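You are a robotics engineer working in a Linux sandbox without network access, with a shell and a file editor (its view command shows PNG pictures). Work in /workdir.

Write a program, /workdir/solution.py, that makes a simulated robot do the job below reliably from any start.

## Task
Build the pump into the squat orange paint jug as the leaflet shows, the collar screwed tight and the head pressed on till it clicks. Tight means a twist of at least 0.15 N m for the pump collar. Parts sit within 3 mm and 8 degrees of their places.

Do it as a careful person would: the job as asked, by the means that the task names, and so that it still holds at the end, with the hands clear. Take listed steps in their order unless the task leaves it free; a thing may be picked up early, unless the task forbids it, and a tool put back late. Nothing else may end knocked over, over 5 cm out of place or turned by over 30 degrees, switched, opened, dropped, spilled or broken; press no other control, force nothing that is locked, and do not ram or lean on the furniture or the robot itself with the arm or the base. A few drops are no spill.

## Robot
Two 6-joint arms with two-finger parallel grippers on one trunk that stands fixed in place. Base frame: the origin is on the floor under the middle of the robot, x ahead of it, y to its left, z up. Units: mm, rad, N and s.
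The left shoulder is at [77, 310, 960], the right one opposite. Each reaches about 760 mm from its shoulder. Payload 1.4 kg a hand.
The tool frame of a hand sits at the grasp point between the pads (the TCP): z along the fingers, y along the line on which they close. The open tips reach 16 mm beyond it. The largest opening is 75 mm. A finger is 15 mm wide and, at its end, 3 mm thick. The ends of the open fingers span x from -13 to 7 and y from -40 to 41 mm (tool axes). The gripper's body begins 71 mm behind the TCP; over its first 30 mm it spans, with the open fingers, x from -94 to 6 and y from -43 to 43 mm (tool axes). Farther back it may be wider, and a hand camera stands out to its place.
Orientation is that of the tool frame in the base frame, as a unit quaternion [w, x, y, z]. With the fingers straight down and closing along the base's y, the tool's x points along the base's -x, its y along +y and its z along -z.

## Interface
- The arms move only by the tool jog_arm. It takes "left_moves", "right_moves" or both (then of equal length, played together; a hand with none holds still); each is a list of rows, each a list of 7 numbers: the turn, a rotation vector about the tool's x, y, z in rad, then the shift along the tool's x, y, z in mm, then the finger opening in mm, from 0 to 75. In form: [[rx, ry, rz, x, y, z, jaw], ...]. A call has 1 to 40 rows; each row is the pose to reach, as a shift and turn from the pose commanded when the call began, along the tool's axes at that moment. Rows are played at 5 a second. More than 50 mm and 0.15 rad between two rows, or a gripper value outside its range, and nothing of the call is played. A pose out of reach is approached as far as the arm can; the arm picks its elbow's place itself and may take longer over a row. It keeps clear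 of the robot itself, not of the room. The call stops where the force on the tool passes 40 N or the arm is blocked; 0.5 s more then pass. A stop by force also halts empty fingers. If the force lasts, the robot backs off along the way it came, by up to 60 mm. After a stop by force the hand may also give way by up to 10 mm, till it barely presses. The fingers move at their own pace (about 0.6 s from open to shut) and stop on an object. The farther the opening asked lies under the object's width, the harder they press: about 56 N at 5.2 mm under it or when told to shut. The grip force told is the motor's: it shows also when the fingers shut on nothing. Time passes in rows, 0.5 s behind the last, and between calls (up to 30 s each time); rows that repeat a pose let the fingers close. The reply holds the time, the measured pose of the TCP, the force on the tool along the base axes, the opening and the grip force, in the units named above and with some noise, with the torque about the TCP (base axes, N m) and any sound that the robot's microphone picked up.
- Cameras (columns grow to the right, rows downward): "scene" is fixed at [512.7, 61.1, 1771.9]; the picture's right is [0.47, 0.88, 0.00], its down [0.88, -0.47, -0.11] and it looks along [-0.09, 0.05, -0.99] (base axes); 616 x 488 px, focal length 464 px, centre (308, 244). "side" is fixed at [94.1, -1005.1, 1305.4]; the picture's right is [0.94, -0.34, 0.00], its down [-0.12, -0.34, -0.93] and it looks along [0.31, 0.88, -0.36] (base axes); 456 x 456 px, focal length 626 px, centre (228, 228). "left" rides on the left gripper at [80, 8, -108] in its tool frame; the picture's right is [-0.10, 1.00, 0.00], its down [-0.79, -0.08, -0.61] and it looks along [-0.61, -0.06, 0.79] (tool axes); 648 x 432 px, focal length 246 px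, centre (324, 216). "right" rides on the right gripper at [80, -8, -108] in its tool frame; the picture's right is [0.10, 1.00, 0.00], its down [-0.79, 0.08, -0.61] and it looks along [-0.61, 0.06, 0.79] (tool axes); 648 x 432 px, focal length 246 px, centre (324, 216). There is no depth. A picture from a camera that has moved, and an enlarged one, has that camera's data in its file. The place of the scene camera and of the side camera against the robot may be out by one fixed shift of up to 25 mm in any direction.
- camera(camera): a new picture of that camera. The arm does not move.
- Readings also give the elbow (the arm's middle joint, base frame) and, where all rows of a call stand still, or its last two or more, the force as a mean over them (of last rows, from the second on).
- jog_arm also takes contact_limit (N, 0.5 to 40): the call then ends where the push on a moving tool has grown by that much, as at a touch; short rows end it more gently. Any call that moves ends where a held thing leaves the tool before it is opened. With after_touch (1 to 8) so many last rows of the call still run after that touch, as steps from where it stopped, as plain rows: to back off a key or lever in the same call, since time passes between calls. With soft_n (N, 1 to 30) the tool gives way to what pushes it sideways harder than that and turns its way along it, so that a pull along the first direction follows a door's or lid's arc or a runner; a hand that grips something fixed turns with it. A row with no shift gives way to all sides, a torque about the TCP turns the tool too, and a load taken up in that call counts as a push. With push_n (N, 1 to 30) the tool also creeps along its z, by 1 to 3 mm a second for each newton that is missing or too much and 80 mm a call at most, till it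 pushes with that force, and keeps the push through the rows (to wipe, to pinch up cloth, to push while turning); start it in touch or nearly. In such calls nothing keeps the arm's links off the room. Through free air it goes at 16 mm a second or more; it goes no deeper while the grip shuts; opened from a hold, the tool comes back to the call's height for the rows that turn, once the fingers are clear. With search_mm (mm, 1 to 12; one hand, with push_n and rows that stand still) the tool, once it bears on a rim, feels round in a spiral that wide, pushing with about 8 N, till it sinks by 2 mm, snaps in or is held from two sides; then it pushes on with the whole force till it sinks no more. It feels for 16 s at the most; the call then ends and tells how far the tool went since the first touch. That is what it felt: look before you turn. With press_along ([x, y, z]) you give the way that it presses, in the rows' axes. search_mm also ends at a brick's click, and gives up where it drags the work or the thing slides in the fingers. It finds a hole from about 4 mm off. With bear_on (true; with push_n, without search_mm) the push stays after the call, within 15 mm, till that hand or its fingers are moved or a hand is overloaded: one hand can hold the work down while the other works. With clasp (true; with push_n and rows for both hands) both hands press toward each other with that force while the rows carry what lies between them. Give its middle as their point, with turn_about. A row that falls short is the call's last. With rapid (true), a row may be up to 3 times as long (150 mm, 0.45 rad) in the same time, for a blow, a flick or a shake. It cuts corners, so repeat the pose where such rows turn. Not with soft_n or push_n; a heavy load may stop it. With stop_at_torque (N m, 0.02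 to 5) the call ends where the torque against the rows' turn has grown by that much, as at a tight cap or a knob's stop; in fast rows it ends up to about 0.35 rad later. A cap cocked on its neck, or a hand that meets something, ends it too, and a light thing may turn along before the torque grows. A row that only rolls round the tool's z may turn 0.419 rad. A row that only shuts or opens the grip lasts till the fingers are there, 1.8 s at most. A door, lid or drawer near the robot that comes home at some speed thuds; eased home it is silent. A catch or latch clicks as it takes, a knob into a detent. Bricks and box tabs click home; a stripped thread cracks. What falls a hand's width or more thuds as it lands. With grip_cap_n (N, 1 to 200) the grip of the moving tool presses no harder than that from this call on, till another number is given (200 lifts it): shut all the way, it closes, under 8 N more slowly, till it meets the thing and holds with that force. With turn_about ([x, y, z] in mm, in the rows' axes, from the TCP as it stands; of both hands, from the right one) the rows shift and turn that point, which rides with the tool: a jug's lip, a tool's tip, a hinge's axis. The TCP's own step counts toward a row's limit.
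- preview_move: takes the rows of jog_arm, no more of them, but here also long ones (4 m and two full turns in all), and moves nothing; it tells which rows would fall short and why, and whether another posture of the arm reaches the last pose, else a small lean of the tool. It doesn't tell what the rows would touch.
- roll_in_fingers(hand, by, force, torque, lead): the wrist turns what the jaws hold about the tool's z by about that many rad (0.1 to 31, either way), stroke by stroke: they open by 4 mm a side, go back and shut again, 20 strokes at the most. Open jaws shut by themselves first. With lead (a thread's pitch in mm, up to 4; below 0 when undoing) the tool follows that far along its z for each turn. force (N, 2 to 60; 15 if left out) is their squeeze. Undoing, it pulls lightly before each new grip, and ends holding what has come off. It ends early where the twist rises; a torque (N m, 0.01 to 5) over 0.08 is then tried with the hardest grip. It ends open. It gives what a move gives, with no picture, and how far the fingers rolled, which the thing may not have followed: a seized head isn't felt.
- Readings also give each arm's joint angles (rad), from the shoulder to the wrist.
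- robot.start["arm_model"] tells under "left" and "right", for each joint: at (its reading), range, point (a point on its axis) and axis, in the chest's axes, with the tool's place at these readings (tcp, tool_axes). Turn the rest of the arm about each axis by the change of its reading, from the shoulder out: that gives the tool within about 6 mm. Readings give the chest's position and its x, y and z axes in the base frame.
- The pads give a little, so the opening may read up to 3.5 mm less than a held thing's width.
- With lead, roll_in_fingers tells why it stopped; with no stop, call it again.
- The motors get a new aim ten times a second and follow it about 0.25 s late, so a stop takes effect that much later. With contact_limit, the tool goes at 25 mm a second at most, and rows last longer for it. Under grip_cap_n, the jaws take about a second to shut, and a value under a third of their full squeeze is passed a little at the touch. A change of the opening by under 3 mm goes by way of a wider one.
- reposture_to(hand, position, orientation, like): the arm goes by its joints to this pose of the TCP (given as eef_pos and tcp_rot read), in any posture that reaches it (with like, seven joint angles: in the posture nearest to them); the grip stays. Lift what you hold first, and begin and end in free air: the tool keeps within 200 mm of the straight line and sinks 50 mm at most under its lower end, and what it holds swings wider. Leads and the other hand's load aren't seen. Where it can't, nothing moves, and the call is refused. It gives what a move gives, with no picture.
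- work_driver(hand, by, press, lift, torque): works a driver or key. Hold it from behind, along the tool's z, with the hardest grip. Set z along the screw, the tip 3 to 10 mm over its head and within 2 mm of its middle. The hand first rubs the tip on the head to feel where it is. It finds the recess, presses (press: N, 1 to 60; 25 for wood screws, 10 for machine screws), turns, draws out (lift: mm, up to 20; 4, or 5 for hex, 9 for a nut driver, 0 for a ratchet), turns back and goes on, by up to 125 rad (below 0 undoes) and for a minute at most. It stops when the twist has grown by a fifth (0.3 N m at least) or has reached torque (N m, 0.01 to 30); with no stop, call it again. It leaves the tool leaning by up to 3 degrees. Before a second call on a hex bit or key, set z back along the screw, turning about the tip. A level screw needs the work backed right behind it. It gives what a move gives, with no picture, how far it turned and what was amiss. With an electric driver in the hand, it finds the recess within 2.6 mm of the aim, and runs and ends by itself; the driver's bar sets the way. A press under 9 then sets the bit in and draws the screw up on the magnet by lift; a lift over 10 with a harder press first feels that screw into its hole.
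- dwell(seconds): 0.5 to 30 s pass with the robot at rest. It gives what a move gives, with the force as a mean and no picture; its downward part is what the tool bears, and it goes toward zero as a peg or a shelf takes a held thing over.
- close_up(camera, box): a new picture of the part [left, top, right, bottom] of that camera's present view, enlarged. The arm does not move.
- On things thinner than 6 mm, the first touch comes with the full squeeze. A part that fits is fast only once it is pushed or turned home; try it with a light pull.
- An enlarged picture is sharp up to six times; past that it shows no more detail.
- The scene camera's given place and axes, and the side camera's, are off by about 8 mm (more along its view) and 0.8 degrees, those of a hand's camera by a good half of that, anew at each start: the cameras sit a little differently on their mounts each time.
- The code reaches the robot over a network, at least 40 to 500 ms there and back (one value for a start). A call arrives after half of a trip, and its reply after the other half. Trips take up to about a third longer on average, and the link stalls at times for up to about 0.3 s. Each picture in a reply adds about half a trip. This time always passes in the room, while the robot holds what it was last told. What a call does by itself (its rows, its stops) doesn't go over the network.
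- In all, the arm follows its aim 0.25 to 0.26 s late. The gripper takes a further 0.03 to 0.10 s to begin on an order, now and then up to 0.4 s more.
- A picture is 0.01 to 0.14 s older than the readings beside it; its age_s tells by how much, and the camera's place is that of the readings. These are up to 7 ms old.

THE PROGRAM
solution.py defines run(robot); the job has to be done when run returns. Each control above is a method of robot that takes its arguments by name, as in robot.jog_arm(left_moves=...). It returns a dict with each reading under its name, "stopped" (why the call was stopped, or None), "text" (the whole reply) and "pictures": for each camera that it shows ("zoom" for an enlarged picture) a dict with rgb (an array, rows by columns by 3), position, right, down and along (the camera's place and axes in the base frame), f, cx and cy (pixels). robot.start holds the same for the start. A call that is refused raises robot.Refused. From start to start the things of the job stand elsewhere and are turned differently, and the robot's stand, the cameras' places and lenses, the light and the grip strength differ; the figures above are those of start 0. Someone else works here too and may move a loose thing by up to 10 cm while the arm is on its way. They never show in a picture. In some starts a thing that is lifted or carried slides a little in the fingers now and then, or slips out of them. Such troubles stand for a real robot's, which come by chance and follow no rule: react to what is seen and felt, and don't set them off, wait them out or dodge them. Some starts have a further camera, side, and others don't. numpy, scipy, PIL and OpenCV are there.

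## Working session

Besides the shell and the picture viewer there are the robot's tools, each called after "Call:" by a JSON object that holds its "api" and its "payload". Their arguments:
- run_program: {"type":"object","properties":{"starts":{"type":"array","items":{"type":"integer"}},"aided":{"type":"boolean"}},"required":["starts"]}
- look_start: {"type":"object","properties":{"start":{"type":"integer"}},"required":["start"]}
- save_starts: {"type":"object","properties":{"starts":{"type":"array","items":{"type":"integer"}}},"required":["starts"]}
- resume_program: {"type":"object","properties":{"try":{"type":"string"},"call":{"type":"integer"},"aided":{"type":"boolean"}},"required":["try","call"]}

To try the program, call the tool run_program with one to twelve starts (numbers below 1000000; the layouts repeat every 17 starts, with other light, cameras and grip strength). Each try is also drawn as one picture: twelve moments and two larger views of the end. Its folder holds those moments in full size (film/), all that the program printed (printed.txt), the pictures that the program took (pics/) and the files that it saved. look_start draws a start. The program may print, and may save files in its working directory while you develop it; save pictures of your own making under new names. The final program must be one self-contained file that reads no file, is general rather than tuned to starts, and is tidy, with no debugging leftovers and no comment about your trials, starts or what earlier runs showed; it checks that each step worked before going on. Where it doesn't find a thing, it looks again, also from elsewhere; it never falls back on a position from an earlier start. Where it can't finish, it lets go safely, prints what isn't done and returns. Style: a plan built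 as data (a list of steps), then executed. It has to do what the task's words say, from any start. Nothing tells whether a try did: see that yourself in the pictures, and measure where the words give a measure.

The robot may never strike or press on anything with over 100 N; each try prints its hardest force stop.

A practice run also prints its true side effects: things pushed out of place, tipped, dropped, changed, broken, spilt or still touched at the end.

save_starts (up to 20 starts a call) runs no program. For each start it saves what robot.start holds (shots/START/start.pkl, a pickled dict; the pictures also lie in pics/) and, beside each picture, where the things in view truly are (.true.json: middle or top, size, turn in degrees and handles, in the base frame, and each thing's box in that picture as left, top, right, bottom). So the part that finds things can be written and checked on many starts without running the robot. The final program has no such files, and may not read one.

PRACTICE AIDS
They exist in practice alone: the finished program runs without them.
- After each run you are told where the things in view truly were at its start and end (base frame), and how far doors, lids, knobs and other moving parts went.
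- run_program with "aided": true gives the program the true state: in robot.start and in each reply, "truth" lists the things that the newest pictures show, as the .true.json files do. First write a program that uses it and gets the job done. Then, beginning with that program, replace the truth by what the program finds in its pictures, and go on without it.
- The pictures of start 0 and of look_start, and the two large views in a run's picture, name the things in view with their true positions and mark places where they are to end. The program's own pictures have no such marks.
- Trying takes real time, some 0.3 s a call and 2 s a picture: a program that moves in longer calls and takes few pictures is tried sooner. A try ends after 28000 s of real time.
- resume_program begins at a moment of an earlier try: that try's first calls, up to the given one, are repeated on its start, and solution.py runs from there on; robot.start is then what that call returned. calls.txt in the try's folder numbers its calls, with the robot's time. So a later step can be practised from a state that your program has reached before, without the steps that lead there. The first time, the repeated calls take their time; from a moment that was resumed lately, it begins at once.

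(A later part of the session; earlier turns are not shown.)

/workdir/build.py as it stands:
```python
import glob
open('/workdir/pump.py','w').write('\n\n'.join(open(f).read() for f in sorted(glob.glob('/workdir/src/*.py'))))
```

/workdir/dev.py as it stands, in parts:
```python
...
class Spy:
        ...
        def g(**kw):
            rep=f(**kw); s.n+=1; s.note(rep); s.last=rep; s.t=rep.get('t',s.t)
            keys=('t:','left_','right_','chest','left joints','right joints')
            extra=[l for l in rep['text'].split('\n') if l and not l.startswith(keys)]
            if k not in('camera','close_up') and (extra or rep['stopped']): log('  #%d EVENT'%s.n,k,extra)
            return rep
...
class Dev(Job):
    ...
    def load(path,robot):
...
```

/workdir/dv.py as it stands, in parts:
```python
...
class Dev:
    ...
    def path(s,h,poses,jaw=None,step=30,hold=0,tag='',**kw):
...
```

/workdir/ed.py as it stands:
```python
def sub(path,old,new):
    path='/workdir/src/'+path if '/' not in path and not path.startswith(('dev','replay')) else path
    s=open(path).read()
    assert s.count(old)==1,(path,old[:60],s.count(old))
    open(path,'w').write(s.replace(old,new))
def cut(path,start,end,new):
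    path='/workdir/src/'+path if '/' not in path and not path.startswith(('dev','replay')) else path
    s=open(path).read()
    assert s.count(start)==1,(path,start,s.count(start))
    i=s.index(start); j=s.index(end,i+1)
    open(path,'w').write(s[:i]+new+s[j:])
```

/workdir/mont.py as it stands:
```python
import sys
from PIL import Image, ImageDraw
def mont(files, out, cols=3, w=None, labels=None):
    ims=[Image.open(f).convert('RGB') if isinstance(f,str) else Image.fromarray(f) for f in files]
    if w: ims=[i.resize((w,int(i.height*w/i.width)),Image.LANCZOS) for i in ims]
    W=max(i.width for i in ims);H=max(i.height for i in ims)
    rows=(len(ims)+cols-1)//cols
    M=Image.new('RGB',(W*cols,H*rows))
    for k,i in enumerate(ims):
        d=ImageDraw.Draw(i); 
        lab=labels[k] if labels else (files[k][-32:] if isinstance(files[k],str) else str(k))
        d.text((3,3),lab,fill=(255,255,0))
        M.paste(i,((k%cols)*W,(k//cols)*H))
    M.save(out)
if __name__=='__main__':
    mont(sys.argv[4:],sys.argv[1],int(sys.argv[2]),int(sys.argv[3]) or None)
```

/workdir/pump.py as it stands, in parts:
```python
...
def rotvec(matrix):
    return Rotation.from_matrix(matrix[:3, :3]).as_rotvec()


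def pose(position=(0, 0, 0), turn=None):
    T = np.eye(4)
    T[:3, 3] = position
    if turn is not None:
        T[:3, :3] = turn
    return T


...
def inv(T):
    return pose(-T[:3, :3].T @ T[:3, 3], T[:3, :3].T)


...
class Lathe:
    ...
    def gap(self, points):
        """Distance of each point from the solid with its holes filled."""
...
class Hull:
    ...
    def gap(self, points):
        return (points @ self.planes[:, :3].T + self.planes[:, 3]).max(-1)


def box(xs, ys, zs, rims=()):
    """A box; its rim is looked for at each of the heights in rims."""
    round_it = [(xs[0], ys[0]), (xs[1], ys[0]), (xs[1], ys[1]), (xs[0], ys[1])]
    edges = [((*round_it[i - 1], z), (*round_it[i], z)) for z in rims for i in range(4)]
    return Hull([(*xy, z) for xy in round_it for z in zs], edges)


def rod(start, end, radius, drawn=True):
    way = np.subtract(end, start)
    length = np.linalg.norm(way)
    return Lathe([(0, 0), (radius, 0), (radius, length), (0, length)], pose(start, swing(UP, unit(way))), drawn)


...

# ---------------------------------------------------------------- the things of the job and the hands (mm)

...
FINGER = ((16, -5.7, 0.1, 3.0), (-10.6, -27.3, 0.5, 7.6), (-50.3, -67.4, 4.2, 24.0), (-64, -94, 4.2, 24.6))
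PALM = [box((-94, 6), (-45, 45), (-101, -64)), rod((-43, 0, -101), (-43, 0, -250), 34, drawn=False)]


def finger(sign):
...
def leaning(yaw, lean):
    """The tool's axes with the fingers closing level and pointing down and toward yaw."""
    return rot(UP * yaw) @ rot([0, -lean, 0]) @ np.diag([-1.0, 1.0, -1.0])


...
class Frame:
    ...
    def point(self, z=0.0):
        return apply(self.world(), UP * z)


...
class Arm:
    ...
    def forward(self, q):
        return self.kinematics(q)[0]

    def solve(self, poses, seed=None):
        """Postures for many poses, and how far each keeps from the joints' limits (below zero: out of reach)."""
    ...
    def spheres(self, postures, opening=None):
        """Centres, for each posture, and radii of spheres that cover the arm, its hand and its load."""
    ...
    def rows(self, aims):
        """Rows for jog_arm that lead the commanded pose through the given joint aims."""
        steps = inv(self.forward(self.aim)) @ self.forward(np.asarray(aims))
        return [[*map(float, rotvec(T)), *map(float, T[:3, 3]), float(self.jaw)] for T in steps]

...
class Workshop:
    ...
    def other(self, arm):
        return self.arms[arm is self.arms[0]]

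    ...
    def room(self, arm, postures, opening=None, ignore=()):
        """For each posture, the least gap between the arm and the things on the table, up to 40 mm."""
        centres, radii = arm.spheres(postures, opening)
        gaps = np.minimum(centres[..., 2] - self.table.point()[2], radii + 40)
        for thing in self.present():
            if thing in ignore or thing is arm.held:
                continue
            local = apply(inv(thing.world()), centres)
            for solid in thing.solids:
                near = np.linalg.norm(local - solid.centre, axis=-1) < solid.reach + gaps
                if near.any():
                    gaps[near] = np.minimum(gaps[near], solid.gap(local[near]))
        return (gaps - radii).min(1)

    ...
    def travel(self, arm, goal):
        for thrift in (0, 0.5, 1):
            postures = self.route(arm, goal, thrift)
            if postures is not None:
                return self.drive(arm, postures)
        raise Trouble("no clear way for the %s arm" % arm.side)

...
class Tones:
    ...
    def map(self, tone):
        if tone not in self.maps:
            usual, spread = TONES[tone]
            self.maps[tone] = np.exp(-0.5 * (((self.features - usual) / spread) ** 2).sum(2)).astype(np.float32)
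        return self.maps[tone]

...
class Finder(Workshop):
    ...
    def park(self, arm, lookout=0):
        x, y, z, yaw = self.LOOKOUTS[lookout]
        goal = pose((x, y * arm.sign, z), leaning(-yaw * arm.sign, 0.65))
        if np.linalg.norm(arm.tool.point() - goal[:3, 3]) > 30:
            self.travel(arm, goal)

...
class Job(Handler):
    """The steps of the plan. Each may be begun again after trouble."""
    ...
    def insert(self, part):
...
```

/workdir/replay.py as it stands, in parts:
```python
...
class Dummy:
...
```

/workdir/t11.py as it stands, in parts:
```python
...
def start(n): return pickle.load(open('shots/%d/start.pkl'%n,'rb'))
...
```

```bash
cd /workdir && python3 mont.py v/a.png 3 520 start0/pics/000_scene.png start0/pics/000_side.png runs/053_start5002/pics/373_scene.png runs/053_start5002/pics/318_right.png runs/053_start5002/film/11_1018s.png runs/060_start5019/film/11*; grep "out of reach" runs/035_start3011/dev.log | cut -c1-250; cat dry.py
```

```text
  #37 EVENT jog_arm ["left hand out of reach, approached as far as the arm can: row 1 (row 1: the arm can't take that pose from this posture; short by 0.0 mm and 0.052 rad)"]
# kinematic dry run: belief == truth, ideal arm. Finds planning dead ends.
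import os
os.environ['OMP_NUM_THREADS']=os.environ['OPENBLAS_NUM_THREADS']='1'
import sys,pickle,json,time,collections
sys.path.insert(0,'/workdir')
from pump import *
import pump
np.set_printoptions(precision=1,suppress=True,linewidth=170)
Friction.lead=lambda s,w,k: np.zeros(6)
Arm.learn=lambda s,w: None
Arm.strain=lambda s,*a: np.zeros(6)
class Dummy:
    class Refused(Exception): pass
    def __init__(s,n): s.start=pickle.load(open('/workdir/shots/%d/start.pkl'%n,'rb'))
def truth(n):
    t={}
    for f in sorted(os.listdir('/workdir/shots/%d/pics'%n)):
        if f.endswith('.true.json'):
            for x in json.load(open('/workdir/shots/%d/pics/'%n+f))['things']: t[x['name'].split()[-1]]=x
    return t
RAD=dict(jug=53,board=85,block=58,collar=25,ring=12)
def layout(seed):
    R=np.random.default_rng(seed); n=seed%17; t={}
    for m in (n,n+17): t.update(truth(m))
    for k,c,off,dy in (('board','barrel',(35,-25,0),0),('block','head',(-6,0,0),-90)):
        if k not in t: y=t[c]['yaw']+dy; t[k]=dict(centre=np.array(t[c]['centre'])+rot(UP*np.radians(y))@off,yaw=y)
    L={k:np.r_[np.array(t[k]['centre'][:2])+R.normal(0,3,2),np.radians(t[k]['yaw']+R.normal(0,2))] for k in RAD}
    moved=''
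    if R.random()<.5:
        k=R.choice(list(RAD))
        for _ in range(100):
            a=R.uniform(0,7); p=L[k][:2]+R.uniform(40,100)*np.array([np.cos(a),np.sin(a)])
            if 375<p[0]-RAD[k]*.8 and p[0]+RAD[k]*.8<665 and -390<p[1]<300 and all(np.linalg.norm(p-L[o][:2])>RAD[k]+RAD[o]+12 for o in RAD if o!=k):
                L[k][:2]=p; L[k][2]+=R.normal(0,.2); moved=k; break
    if R.random()<.35:
        a=R.normal(0,.25) if n!=4 else R.uniform(0,.9); c=L['jug'][:2].copy(); d=R.normal(0,15,2)
        for k in L: L[k][:2]=c+d+rot(UP*a)[:2,:2]@(L[k][:2]-c); L[k][2]+=a
        L['turn']=np.r_[np.degrees(a),0]; L[moved+'+turn']=np.r_[L[moved][:2] if moved else L['jug'][:2]]; moved+='+turn'
    return n,L,moved
class Dry(Job):
    def __init__(s,seed):
        n,s.L,s.moved=layout(seed); super().__init__(Dummy(n)); s.R=np.random.default_rng(seed); s.notes=[]; s.zc=127.; s.pulls=0; s.step=''
        for a in s.arms: a.tool.T=np.eye(4)
        s.yaw=s.L['jug'][2]
    def find(s,things):
        for t in things: s.belief.place(t,s.table,upright(*s.L[t.name][:2],0,s.L[t.name][2]*(t.name in('board','block'))),[0]*6)
    def play(s,arm,aims,**o):
        aims=np.array(aims); a=s.apart(arm,aims).min()
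        if a<-8: s.notes.append('%s apart %.0f'%(s.step,a))
        arm.aim=arm.q=arm.angles=aims[-1]; arm.read.T=arm.forward(arm.q); arm.width=arm.jaw or s.w
        s.heard='snap'
    def grasp(s,part,arm):
        s.w=part.width-1; super().grasp(part,arm)
    def pick(s,part):
        arm=super().pick(part); th=arm.held
        tip=s.R.normal(0,.03) if s.R.random()<.9 else s.R.normal(0,.15)
        th.T=pose(PAD,rot([0,tip,0]))@pose(-PAD)@th.T; return arm
    def look(s,arm,focus,r,*sub):
        c=s.things['collar']
        if c.parent is s.jug: c.T=upright(0,0,s.zc,yaw_of(c.T))
        return collections.defaultdict(lambda:(100,1.0))
    def look_round(s,*a): pass
    def picture(s,*a): return None
    def fit(s,*a): return s.look(None,None,None)
    def confirm(s,*a): return False
    def settle(s,arm,goal,*a,**k): s.slide(arm,goal); return True
    def unsettle(s,*a): pass
    def turn(s,arm,thing,angle,push):
        super().turn(arm,thing,angle,push)
        if thing.name=='collar': s.zc=max(s.zc+angle*4/2/np.pi*.9,121.9)
    def find_label(s,arm):
        o=s.other(arm)
        if o.jaw==0:
            s.pulls+=1; o.torque=np.array([0,0,.25])
            if s.pulls>2: s.yaw-=s.R.uniform(.12,.3)
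        s.label.T=upright(0,0,0,s.yaw-yaw_of(s.jug.world())); s.label.parent=s.jug; s.label.shown=False; return s.yaw
    def route(s,arm,goal,thrift):
        if thrift: s.notes.append('%s thrift %.1f'%(s.step,thrift))
        return super().route(arm,goal,thrift)
    def recover(s,e): s.notes.append('%s TROUBLE %s'%(s.step,e)); super().recover(e)
def one(seed):
    t=time.time(); J=Dry(seed); res='ok'
    for k,(title,step,*a) in enumerate(PLAN):
        J.step='s%d'%k; e=J.attempt(step,*a)
        if e: res='FAIL s%d %s'%(k,e); break
    print(seed,J.moved,J.L[J.moved][:2] if J.moved else '',res,'%.0fs'%(time.time()-t),list(dict.fromkeys(J.notes))[:6],flush=True); return J
if __name__=='__main__':
    for seed in range(int(sys.argv[1]),int(sys.argv[2])): one(seed)
```

View /workdir/v/a.png

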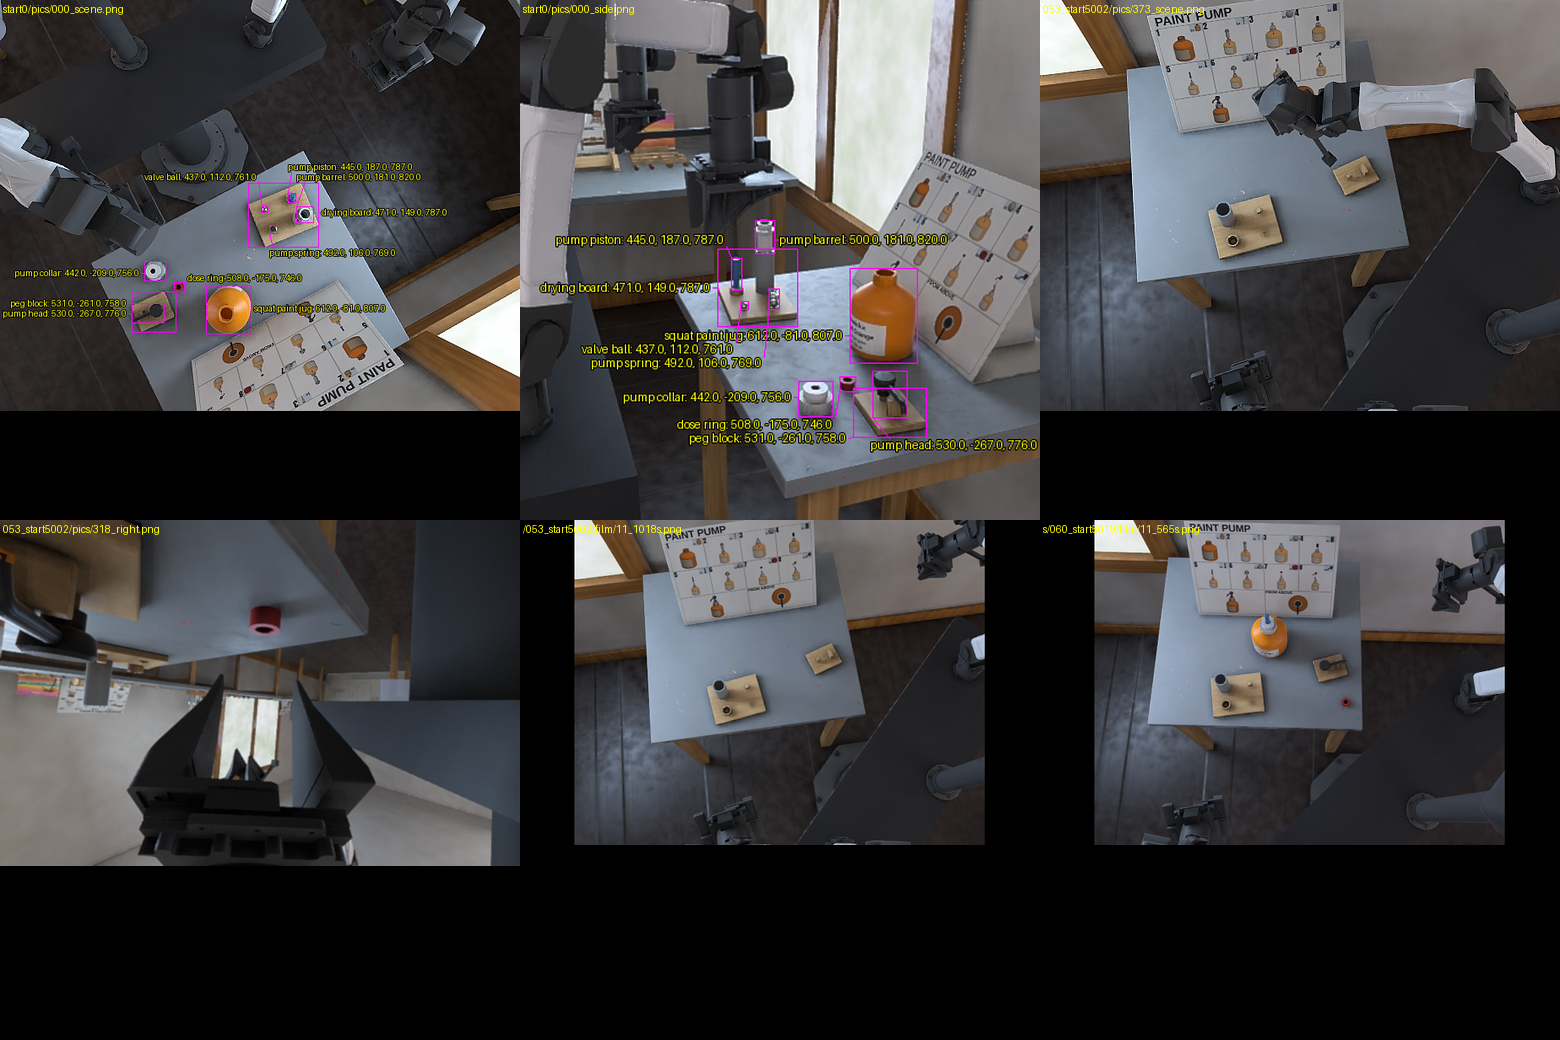

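```bash
cd /workdir && python3 - <<'EOF'
import pickle,glob
print({tuple(round(x) for x in pickle.load(open(f,'rb'))['chest position']) for f in glob.glob('shots/*/start.pkl')})
EOF
cat > probe4.py <<'EOF'
import sys,os; sys.path.insert(0,'/workdir')
from dev import *
def run(robot):
    n=int(os.getcwd().split('start')[-1]); J=Job(robot); rng=np.random.default_rng(n); out=[]; t0=time.time()
    a=J.arms[n%2]
    J.park(J.other(a)); J.travel(a,pose((400,150*a.sign,950),leaning(0,.6)))
    while len(out)<120 and time.time()-t0<150:
        T=pose((rng.uniform(200,420),a.sign*rng.uniform(-50,480),rng.uniform(745,960)),leaning(rng.uniform(-2,2),rng.uniform(.3,1.3)))
        (q,),(m,)=a.solve(T)
        if m<0.05: continue
        c,r=a.spheres(q)
        if (c[0,:-12,0]-r[:-12]).min()>215: continue
        A=a.forward(a.aim); rows=[]
        for G in (pose((60,0,60))@T,T):
            D=inv(A)@G; rows.append([*map(float,rotvec(D)),*map(float,D[:3,3]),75.])
        try: out.append((n%2,q,robot.preview_move(**{a.side+'_moves':rows})['text']))
        except robot.Refused as e: pass
    pickle.dump(out,open('body.pkl','wb')); print(len(out),sum('body' in o[2] for o in out))
EOF
cp probe4.py solution.py
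```

```text
{(0, 0, 960)}
```

Call:
{"api": "run_program", "payload": {"starts": [4,5,6], "aided": true}}

```text
start 4: the program ran to its end; ended at 42 s after 122 calls; force stops 0; side effects: none; picture: runs/061_start4/film.png
truly, at the start (base frame, mm): squat paint jug middle [595.0, -62.0, 807.0], turned -150.0 degrees; pump barrel middle [581.0, 141.0, 820.0], turned -127.0 degrees; valve ball middle [492.0, 114.0, 761.0], turned 143.0 degrees; pump spring middle [536.0, 81.0, 769.0], turned 143.0 degrees; pump piston middle [538.0, 174.0, 787.0], turned 143.0 degrees; dose ring middle [301.0, -88.0, 746.0], turned 142.0 degrees; pump collar middle [372.0, -30.0, 756.0], turned -159.0 degrees; pump head middle [405.0, -137.0, 776.0], turned -28.0 degrees; peg block middle [408.0, -131.0, 758.0], turned -118.0 degrees; drying board middle [540.0, 128.0, 787.0], turned -127.0 degrees
truly, at the end (base frame, mm): squat paint jug middle [595.0, -62.0, 807.0], turned -150.0 degrees; pump barrel middle [581.0, 141.0, 820.0], turned -127.0 degrees; valve ball middle [492.0, 114.0, 761.0], turned 143.0 degrees; pump spring middle [536.0, 81.0, 769.0], turned 143.0 degrees; pump piston middle [538.0, 174.0, 787.0], turned 143.0 degrees; dose ring middle [301.0, -88.0, 746.0], turned 142.0 degrees; pump collar middle [372.0, -30.0, 756.0], turned -159.0 degrees; pump head middle [405.0, -137.0, 776.0], turned -28.0 degrees; drying board middle [540.0, 128.0, 787.0], turned -127.0 degrees; peg block middle [408.0, -131.0, 758.0], turned -118.0 degrees
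120 12

start 5: the program ran to its end; ended at 26 s after 122 calls; force stops 0; side effects: none; picture: runs/061_start5/film.png
truly, at the start (base frame, mm): squat paint jug middle [555.0, -93.0, 807.0], turned -116.0 degrees; pump barrel middle [507.0, 103.0, 820.0], turned -93.0 degrees; valve ball middle [448.0, 32.0, 761.0], turned 177.0 degrees; pump spring middle [503.0, 29.0, 769.0], turned 177.0 degrees; pump piston middle [452.0, 107.0, 787.0], turned 177.0 degrees; dose ring middle [427.0, -298.0, 746.0], turned -175.0 degrees; pump collar middle [437.0, -189.0, 756.0], turned -74.0 degrees; pump head middle [570.0, -241.0, 776.0], turned -18.0 degrees; drying board middle [480.0, 70.0, 787.0], turned -93.0 degrees; peg block middle [572.0, -235.0, 758.0], turned -108.0 degrees
truly, at the end (base frame, mm): squat paint jug middle [555.0, -93.0, 807.0], turned -116.0 degrees; pump barrel middle [507.0, 103.0, 820.0], turned -93.0 degrees; valve ball middle [448.0, 32.0, 761.0], turned 177.0 degrees; pump spring middle [503.0, 29.0, 769.0], turned 177.0 degrees; pump piston middle [452.0, 107.0, 787.0], turned 177.0 degrees; dose ring middle [427.0, -298.0, 746.0], turned -175.0 degrees; pump collar middle [437.0, -189.0, 756.0], turned -74.0 degrees; pump head middle [570.0, -241.0, 776.0], turned -18.0 degrees; peg block middle [572.0, -235.0, 758.0], turned -108.0 degrees; drying board middle [480.0, 70.0, 787.0], turned -93.0 degrees; pump leaflet middle [757.0, -85.0, 873.0], turned -92.0 degrees
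120 14

start 6: the program ran to its end; ended at 27 s after 122 calls; force stops 0; side effects: none; picture: runs/061_start6/film.png
truly, at the start (base frame, mm): squat paint jug middle [599.0, -41.0, 807.0], turned -85.0 degrees; pump barrel middle [482.0, 173.0, 820.0], turned -93.0 degrees; valve ball middle [423.0, 101.0, 761.0], turned 177.0 degrees; pump spring middle [478.0, 98.0, 769.0], turned 177.0 degrees; pump piston middle [427.0, 176.0, 787.0], turned 177.0 degrees; dose ring middle [394.0, -185.0, 746.0], turned -156.0 degrees; pump collar middle [465.0, -59.0, 756.0], turned -100.0 degrees; pump head middle [577.0, -189.0, 776.0], turned -2.0 degrees; drying board middle [455.0, 139.0, 787.0], turned -93.0 degrees
truly, at the end (base frame, mm): squat paint jug middle [599.0, -41.0, 807.0], turned -85.0 degrees; pump barrel middle [482.0, 173.0, 820.0], turned -93.0 degrees; valve ball middle [423.0, 101.0, 761.0], turned 177.0 degrees; pump spring middle [478.0, 98.0, 769.0], turned 177.0 degrees; pump piston middle [427.0, 176.0, 787.0], turned 177.0 degrees; dose ring middle [394.0, -185.0, 746.0], turned -156.0 degrees; pump collar middle [465.0, -59.0, 756.0], turned -100.0 degrees; pump head middle [577.0, -189.0, 776.0], turned -2.0 degrees; drying board middle [455.0, 139.0, 787.0], turned -93.0 degrees; peg block middle [577.0, -182.0, 758.0], turned -92.0 degrees; pump leaflet middle [767.0, -80.0, 873.0], turned -90.0 degrees
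120 14
```

```bash
cd /workdir && python3 - <<'EOF'
import pickle,glob,re,collections
D=sum((pickle.load(open(f,'rb')) for f in glob.glob('runs/061_*/body.pkl')),[])
print(collections.Counter(re.sub(r'-?\d+\.\d+','#',d[2])[:260] for d in D).most_common(12))
EOF
```

```text
[('every row is in reach', 318), ("left hand would fall short: row 2 (row 2: the arm would meet the robot's body; short by # mm and # rad; no clear posture reaches the last pose from here; it does with the tool turned by [#, #, #] rad about the base axes)", 22), ("right hand would fall short: row 2 (row 2: the arm would meet the robot's body; short by # mm and # rad; no clear posture reaches the last pose from here; it does with the tool turned by [#, #, #] rad about the base axes)", 12), ("left hand would fall short: row 1, 2 (row 1: the arm would meet the robot's body; short by # mm and # rad; no clear posture reaches the last pose from here)", 3), ('left hand would fall short: row 1 (row 1: joint 4 at its end (1 is at the shoulder); short by # mm and # rad; another posture of the arm reaches the last pose)', 2), ("left hand would fall short: row 2 (row 2: the arm would meet the robot's body; short by # mm and # rad; no clear posture reaches the last pose from here)", 1), ("right hand would fall short: row 2 (row 2: the arm would meet the robot's body; short by # mm and # rad; no clear posture reaches the last pose from here)", 1), ("right hand would fall short: row 1, 2 (row 1: the arm would meet the robot's body; short by # mm and # rad; no clear posture reaches the last pose from here)", 1)]
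```

```bash
cd /workdir && cat > t45.py <<'EOF'
from replay import *
import json
D=sum((pickle.load(open(f,'rb')) for f in glob.glob('runs/061_*/body.pkl')),[])
J=Job(Dummy(4))
S=[J.arms[k].spheres(q,75) for k,q,_ in D]; C=np.array([c[0] for c,r in S]); R=S[0][1]; y=np.array(['body' in d[2] for d in D])
res=[]
for X in range(110,200,10):
  for Z in range(820,930,10):
    for Y in (380,420,460,500):
        b=box((-100,X),(-Y,Y),(700,Z)); g=(b.gap(C)-R)[:,:-12].min(1)
        hi=g[y].max(); res.append(((g[~y]<=hi).sum(),X,Z,Y,round(hi),round(g[~y].min())))
for r in sorted(res)[:14]: print(r)
# beam corners from the scene picture of start 0
p=pickle.load(open('shots/0/start.pkl','rb'))['pictures']['scene']
for u,v in ((327*616/520,47*616/520),(150*616/520,142*616/520)):
    d=np.array(p['along'])+np.array(p['right'])*(u-p['cx'])/p['f']+np.array(p['down'])*(v-p['cy'])/p['f']
    print([np.array(p['position'])+d*(z-p['position'][2])/d[2] for z in (860,890)])
print(J.arms[0].points[:2])
EOF
python3 t45.py
```

```text
(np.int64(100), 110, 920, 380, 45, -52)
(np.int64(107), 110, 920, 420, 45, -52)
(np.int64(110), 110, 920, 460, 45, -52)
(np.int64(110), 110, 920, 500, 45, -52)
(np.int64(112), 110, 910, 380, 50, -47)
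(np.int64(113), 120, 920, 380, 41, -57)
(np.int64(117), 110, 910, 420, 50, -47)
(np.int64(117), 120, 920, 420, 40, -57)
(np.int64(120), 110, 910, 460, 50, -47)
(np.int64(120), 110, 910, 500, 50, -50)
(np.int64(120), 120, 920, 460, 40, -57)
(np.int64(120), 120, 920, 500, 40, -57)
(np.int64(129), 120, 910, 380, 49, -53)
(np.int64(133), 110, 900, 380, 59, -43)
[array([158.1, 436. , 860. ]), array([169.7, 423.6, 890. ])]
[array([167.7, -51.9, 860. ]), array([179. , -48.2, 890. ])]
[[ 60.  300.1 919.1]
 [ 77.3 290.  960. ]]
```

```bash
cd /workdir && cat >> t45.py <<'EOF'
b=box((-100,165),(-430,430),(760,875)); G=b.gap(C)-R
grp=dict(palm=slice(0,9),wrist=slice(9,12),cam=slice(12,15),fing=slice(15,-12),fore=slice(-6,None))
M=np.array([G[:,s].min(1) for s in grp.values()]).T
print(list(grp))
for i in np.argsort(M.min(1))[:130]:
    if y[i] or M[i].min()<-25:
        T=J.arms[D[i][0]].forward(D[i][1]); print(int(y[i]),D[i][0],M[i].round(),T[:3,3].round(),'lean %.0f yaw %.0f'%(np.degrees(np.arccos(-T[2,2])),np.degrees(np.arctan2(T[1,2],T[0,2]))))
EOF
python3 t45.py | tail -n +19 | head -90
```

```text
['palm', 'wrist', 'cam', 'fing', 'fore']
1 0 [-17. -29. -80.   3.  62.] [222.  15. 765.] lean 33 yaw -17
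1 0 [-11.  12. -75.  19.  93.] [252.  70. 852.] lean 68 yaw 10
1 1 [  1.  25. -70.  -7. 108.] [211.  27. 859.] lean 65 yaw -5
1 0 [-24.  -1. -68.  -9.  71.] [229.  11. 803.] lean 45 yaw -41
1 1 [ 12.  14. -67.  47.  92.] [267. -55. 827.] lean 52 yaw 4
1 0 [-63. -45. -66. -34.  38.] [203. 161. 776.] lean 57 yaw 23
1 0 [-17. -48. -65.  18.  37.] [244.  50. 772.] lean 57 yaw 7
1 1 [-25. -52. -59.   2.  34.] [236.  41. 762.] lean 52 yaw -23
1 0 [ 12.  13. -57.  47.  98.] [275.  -3. 836.] lean 58 yaw 8
1 1 [-10. -36. -53.  20.  50.] [ 257. -157.  787.] lean 59 yaw -23
1 0 [  5. -38. -50.  39.  26.] [260. 101. 755.] lean 51 yaw 5
1 1 [ 24.  48. -48.  26. 130.] [261. -41. 884.] lean 66 yaw -13
1 1 [  1. -16. -43.  16.  52.] [255.  15. 786.] lean 46 yaw 41
1 1 [ 30.  11. -43.  51.  99.] [259. -62. 798.] lean 29 yaw 8
1 1 [ 40.  26. -41.  58.  99.] [266.  44. 792.] lean 26 yaw -10
1 0 [  8.  -3. -41.  21.  63.] [256.  87. 768.] lean 39 yaw 40
1 0 [ 18.  47. -40.  -1. 121.] [219.   8. 864.] lean 55 yaw -19
1 1 [ 24.  52. -38.  56. 137.] [289. -56. 874.] lean 58 yaw -15
1 1 [-30. -30. -34. -29.  27.] [210.  -6. 747.] lean 39 yaw 67
1 0 [ 43.  42. -33.  52.  90.] [263. 208. 783.] lean 18 yaw -23
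1 0 [-11.   2. -32.  -3.  96.] [216. 131. 790.] lean 21 yaw -30
0 1 [ 44.  37. -30.  58. 104.] [273. -40. 801.] lean 25 yaw 21
1 0 [ 21.  27. -28.  42. 113.] [282. -11. 841.] lean 52 yaw 34
0 0 [ 29.  58. -28.  16. 135.] [238.  22. 874.] lean 54 yaw -11
1 0 [ 51.  33. -28.  63.  75.] [268. 457. 767.] lean 18 yaw 14
1 1 [-17.  -2.  34. -26. -20.] [202.  19. 758.] lean 64 yaw 99
1 0 [ 25.  45. -24.  49.  81.] [292.   9. 892.] lean 72 yaw -22
1 1 [ 52.  28. -22.  74.  84.] [300.  20. 791.] lean 41 yaw -20
1 0 [-22.  10.  46. -19. 101.] [218. 428. 814.] lean 45 yaw -36
1 1 [ 15.  44. -22.   4. 131.] [ 241. -318.  863.] lean 56 yaw 53
1 0 [-18.  12. -20. -16.  85.] [224.  17. 814.] lean 43 yaw -67
1 0 [ 39.  35. -19.  48.  91.] [275. 121. 793.] lean 28 yaw -37
1 1 [ -5.   8.  48. -17.  58.] [ 210. -180.  799.] lean 59 yaw 101
1 0 [ -7.  26.  65. -16. 121.] [217. 450. 821.] lean 35 yaw -40
1 0 [ 26.  59.  43. -11. 157.] [205. 419. 847.] lean 21 yaw 104
1 0 [ 39.  -3. -10.  68.  77.] [309. 153. 827.] lean 63 yaw 25
1 0 [-4. -5. 20. -8. 32.] [227. -32. 768.] lean 47 yaw -83
```

```bash
cd /workdir && cat >> t45.py <<'EOF'
print('REST')
for i in np.flatnonzero(y&(M.min(1)>-8)):
    T=J.arms[D[i][0]].forward(D[i][1]); print(D[i][0],M[i].round(),T[:3,3].round(),'lean %.0f yaw %.0f'%(np.degrees(np.arccos(-T[2,2])),np.degrees(np.arctan2(T[1,2],T[0,2]))),C[i][[11,12,-1]].round().tolist(),D[i][1],D[i][2][20:110])
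EOF
python3 t45.py | sed -n '/REST/,$p'
```

```text
REST
0 [100. 129.  40.  60. 128.] [217. 263. 949.] lean 57 yaw -33 [[73.0, 359.0, 1114.0], [97.0, 343.0, 940.0], [78.0, 308.0, 1133.0]] [-0.4 -1.2  2.7  0.9  0.8 -0.7]  short: row 2 (row 2: the arm would meet the robot's body; short by 26.0 mm and 0.0 rad; n
0 [104. 135.  57.  53. 165.] [233. 367. 943.] lean 48 yaw 34 [[113.0, 286.0, 1133.0], [114.0, 287.0, 957.0], [105.0, 307.0, 1140.0]] [-0.2 -1.   2.7  0.7  1.9  0.3]  short: row 2 (row 2: the arm would meet the robot's body; short by 43.0 mm and 0.0 rad; n
0 [ 73. 107.  46.  55. 190.] [263. 266. 902.] lean 36 yaw 9 [[162.0, 250.0, 1118.0], [127.0, 244.0, 946.0], [164.0, 268.0, 1125.0]] [ 0.3 -0.6  2.6  0.6  1.8  0.4]  short: row 2 (row 2: the arm would meet the robot's body; short by 11.0 mm and 0.0 rad; n
0 [104. 138.  84.  63. 223.] [251. 263. 930.] lean 31 yaw -10 [[167.0, 278.0, 1153.0], [120.0, 286.0, 984.0], [165.0, 279.0, 1158.0]] [ 0.2 -0.7  2.5  0.8  1.6  0. ]  short: row 2 (row 2: the arm would meet the robot's body; short by 14.0 mm and 0.0 rad; n
0 [126. 160. 101.  63. 206.] [203. 403. 954.] lean 35 yaw 43 [[132.0, 336.0, 1172.0], [104.0, 310.0, 1001.0], [126.0, 341.0, 1177.0]] [-0.6 -0.8  2.5  0.9  1.7  0.2]  short: row 2 (row 2: the arm would meet the robot's body; short by 19.0 mm and 0.0 rad; n
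```

```bash
cd /workdir && python3 - <<'EOF'
from ed import *
sub('b_parts.py','''rod((-43, 0, -101), (-43, 0, -250), 34, drawn=False)]
''','''rod((-43, 0, -101), (-43, 0, -250), 34, drawn=False)]
TRUNK = box((-100, 165), (-440, 440), (750, 875))
''')
sub('b_parts.py','the things of the job and the hands (mm)','the things of the job and the robot (mm)')
sub('e_shop.py','the least gap between the arm and the things on the table, up to 40 mm.','the least gap between the arm and the trunk, the table or its things, up to 40 mm.')
sub('e_shop.py','''        gaps = np.minimum(centres[..., 2] - self.table.point()[2], radii + 40)
''','''        gaps = np.minimum(centres[..., 2] - self.table.point()[2], TRUNK.gap(centres)).clip(None, radii + 40)
''')
EOF
python3 build.py; awk 'length>120' pump.py; nproc
sed -i 's/^    def route(s,arm,goal,thrift):/    def find_spout(s): return yaw_of(s.things["head"].world())\n    def route(s,arm,goal,thrift):/' dry.py
(for a in 0 17 34 51; do timeout 500 python3 dry.py $a $((a+17)) > v/dry_$a.txt 2>&1 & done; wait); cat v/dry_0.txt v/dry_17.txt v/dry_34.txt v/dry_51.txt | grep -v "ok [0-9]*s \[\]" | cut -c1-250; cat v/dry_0.txt v/dry_17.txt v/dry_34.txt v/dry_51.txt | wc -l
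```

```text
2
68
```

```bash
cd /workdir && grep -B14 -A12 TROUBLE runs/060_start5012/dev.log | cut -c1-200; echo; grep -B16 -A8 "TROUBLE call 386" runs/060_start5018/dev.log | cut -c1-200
```

```text
LOWEST barrel 52 2.8
LINED barrel 52 pics 6 off [-1.  -0.   3.1] tilt 0.5
  #42 DIP barrel 85.5 -10.1 -> 76.3 moved [-1.8 -0.2 -9.1] dq [ 3.  17.  -0.4 -3.2  3.6  1.2] F [-0.7  0.6  0.7]
  #44 settle l True calls 2 from [-2.5 -0.4  0.9] left [ 0.  -0.4  0.6] tol 0.7 2.0
p023 #45 right f1473 0.2s dtool [0.1 0.1 0.1] held [ 0.   0.  -0.  -0.  -0.1  0. ] jug:437/0.98 barrel:228/0.92 rightF:90/0.95
p024 #46 left f835 0.2s dtool [0.5 1.  0.3] held [ 0.4 -0.   0.3  0.  -0.2 -0. ] jug:468/0.94 barrel:236/0.88
  #47 settle l True calls 1 from [1.3 1.2 0.2] left [ 0.  -0.4  0.3] tol 0.7 2.0
p025 #48 right f1473 0.2s dtool [ 0.  0. -0.] held [-0.   0.   0.1 -0.   0.   0. ] jug:439/0.98 barrel:219/0.93 rightF:87/0.95
p026 #49 left f835 0.2s dtool [ 0.3  0.4 -0.1] held [ 0.  -0.   0.   0.  -0.1 -0. ] jug:472/0.95 barrel:234/0.89
LOWEST barrel 63 4.3
LINED barrel 63 pics 4 off [ 1.  -0.3  4.2] tilt 0.6
  #50 DIP barrel 75.6 -11.2 -> 65.6 moved [ -1.7   1.7 -10. ] dq [ 0.3 16.3  2.9 -3.9  3.2  1. ] F [ 0.9 -0.6  0.8]
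  #51 bear l 6 push 0 asked [ -0.6   0.7 -14.1] err [0.  0.7 0.8] F [ 0.5 -1.3  0.8] T10 [0.2 0.2 0.8] w 25.4
  #52 EVENT jog_arm ['stopped in row 8 (left hand): the held thing left the tool; the commanded pose is now the measured one']
TROUBLE call 52 pic 27 Lost('it has lost the barrel')
  #53 jaws l 14.2 -> 13.9 F [-0.7  0.9  0.3] grip 0.1
p027 #54 left f568 0.2s dtool [-1.2 -0.3  0.2] jug:197/0.95 barrel:340/0.91 head:56/0.92 leftF:43/0.99 leftF:58/0.99
p028 #55 right f1082 0.2s dtool [-0.7 -0.   0.3] jug:201/0.94 barrel:346/0.96 board:34/1.00 rightF:98/0.95
p029 #56 left f589 0.2s dtool [-0.1  0.2 -0.1] jug:213/0.97 barrel:349/0.92 head:44/0.89 block:13/0.99 leftF:33/0.99 leftF:44/0.99
STATE barrel world [554.9 -50.8 750.4] in jug [ 0.9  0.3 12.2] tilt 0.0 yaw -120 truth None None None None jug None None
SAVED 1 at call 56
DONE 1 call 56 t 89.7 real 167
===== 2 put the ball into the barrel
GRIP ball right lean 45 yaw 51
  #57 drive l 32 asked [-245.8  446.7   60.4] err [ 0.3  0.5 -1.2] F [ 1.4 -0.1  0.7] w 13.9 q3 2.1
  #58 drive r 23 asked [  -7.7  255.  -119.4] err [-4.1  0.5  2.3] F [0.7 0.9 1.2] w 44.2 q3 1.4
p030 #59 right f245 0.2s dtool [-4.4  3.6 -3.5] ball:15/0.95 spring:54/0.94 piston:43/0.93 board:342/0.97 rightF:69/0.94 rightF:71/0.96

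p129 #370 left f245 0.1s dtool [ 4.8  9.1 -5.3] piston:16/0.99 collar:18/0.92 ring:57/0.97 head:181/0.93 leftF:75/0.97 leftF:72/1.00
  #371 drive l 7 asked [ -3.8  -5.7 -25.5] err [ 0.9 -1.   4.5] F [ 1.1 -1.6  0.9] w 47.1 q3 1.1
  #373 settle l True calls 3 from [ 3.8  5.7 25.5] left [ 0.1 -0.8  1.5] tol 2.0 2.5
p130 #374 left f634 0.2s dtool [ 0.   0.7 -0.4] piston:39/0.99 ring:93/0.97 head:417/0.89 leftF:114/0.98 leftF:97/0.98
  #375 drive l 6 asked [ -0.5   0.4 -15.5] err [ 1.1 -0.3  4. ] F [ 2.5 -2.3  0.7] w 47.1 q3 1.1
  #378 settle l True calls 4 from [ 0.5 -0.4 15.4] left [ 0.3 -0.4  1.8] tol 1.5 2.5
p131 #379 left f822 0.2s dtool [-0.1 -0.1  0.3] piston:28/0.99 head:422/0.86 leftF:145/0.96 leftF:129/0.98
  #381 settle l True calls 2 from [ 0.3 -0.6  7.1] left [ 0.3 -0.4 -0.1] tol 1.0 1.0
  #382 jaws l 0 -> 31.0 F [-0.3  0.4 -0.1] grip 52.1
  #383 bear l 23 push 1 asked [3.5 8.  0. ] err [ 0.4 -0.9  0.6] F [-1.6  0.9  0.7] T10 [ 0.  -0.8  0.5] w 31.0
  #384 jaws l 46.6 -> 46.0 F [-1.4 -0.5  0.7] grip 0.0
  #385 drive l 9 asked [-0.   0.  34.9] err [ 0.8 -1.7 -2. ] F [-0.9 -0.7 -2. ] w 46.0 q3 1.1
p132 #386 right f1473 0.1s dtool [-1.   5.6 -2.2] jug:15/0.46 piston:16/0.98 collar:80/0.46 ring:25/0.58 head:48/0.39 rightF:159/0.87
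p133 #386 right f1473 0.1s dtool [-0.1  4.7 -2.2] jug:15/0.44 piston:16/0.99 collar:78/0.45 ring:34/0.68 head:47/0.36 rightF:159/0.87
p134 #386 right f1473 0.1s dtool [ 4.2 -1.   5. ] jug:12/0.55 piston:9/0.50 collar:92/0.38 ring:24/0.78 head:74/0.46 rightF:159/0.87
p135 #386 right f1473 0.1s dtool [ 0.3 -0.3 -1.4] jug:10/0.60 piston:17/0.30 collar:97/0.20 ring:37/0.64 head:67/0.60 rightF:159/0.87
TROUBLE call 386 pic 136 Lost('it has lost the head')
p136 #387 scene f499 0.1s dtool jug:21/1.00 collar:40/0.96 ring:7/1.00 head:40/0.97 board:150/0.92 block:63/1.00
p137 #388 scene f1637 0.2s dtool jug:69/1.00 collar:132/0.95 ring:21/0.96 head:147/0.94 board:88/0.96 block:85/0.99
SPOT jug scene True [613.   10.7 738.8] yaw 0 None
  #389 drive l 30 asked [-306.5  383.9    0.8] err [-1.1 -3.2  0.1] F [1.3 0.6 2.2] w 46.0 q3 2.1
p138 #390 left f1473 0.2s dtool [ 5.4 -1.  -0.2] jug:203/0.94 collar:20/0.98 board:202/0.93 block:190/0.95 leftF:154/0.87
LABEL -101.4 sd 0.30 None
p139 #391 scene f2709 0.2s dtool jug:76/0.98 collar:245/0.93 ring:35/0.97 head:278/0.95 board:58/0.94
SPOUT -101.5 -> -101.3 sd 0.23 label -101.5 off [-0.3  0.5]
```

```bash
cd /workdir; grep "left the tool" runs/*/dev.log | cut -c1-110; ls runs/*/dev.log | wc -l; cp pump.py pump_062.py; cp pump.py solution.py
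```

```text
runs/032_start1020/dev.log:  #48 EVENT jog_arm ['stopped in row 8 (left hand): the held thing left the tool; t
runs/037_start4012/dev.log:  #41 EVENT jog_arm ['stopped in row 4 (left hand): the held thing left the tool; t
runs/044_start4040/dev.log:  #94 EVENT jog_arm ['stopped in row 4 (right hand): the held thing left the tool; 
runs/045_start4046/dev.log:  #105 EVENT jog_arm ['stopped in row 5 (right hand): the held thing left the tool;
runs/050_start4101/dev.log:  #47 EVENT jog_arm ['stopped in row 7 (left hand): the held thing left the tool; t
runs/060_start5012/dev.log:  #52 EVENT jog_arm ['stopped in row 8 (left hand): the held thing left the tool; t
239
```

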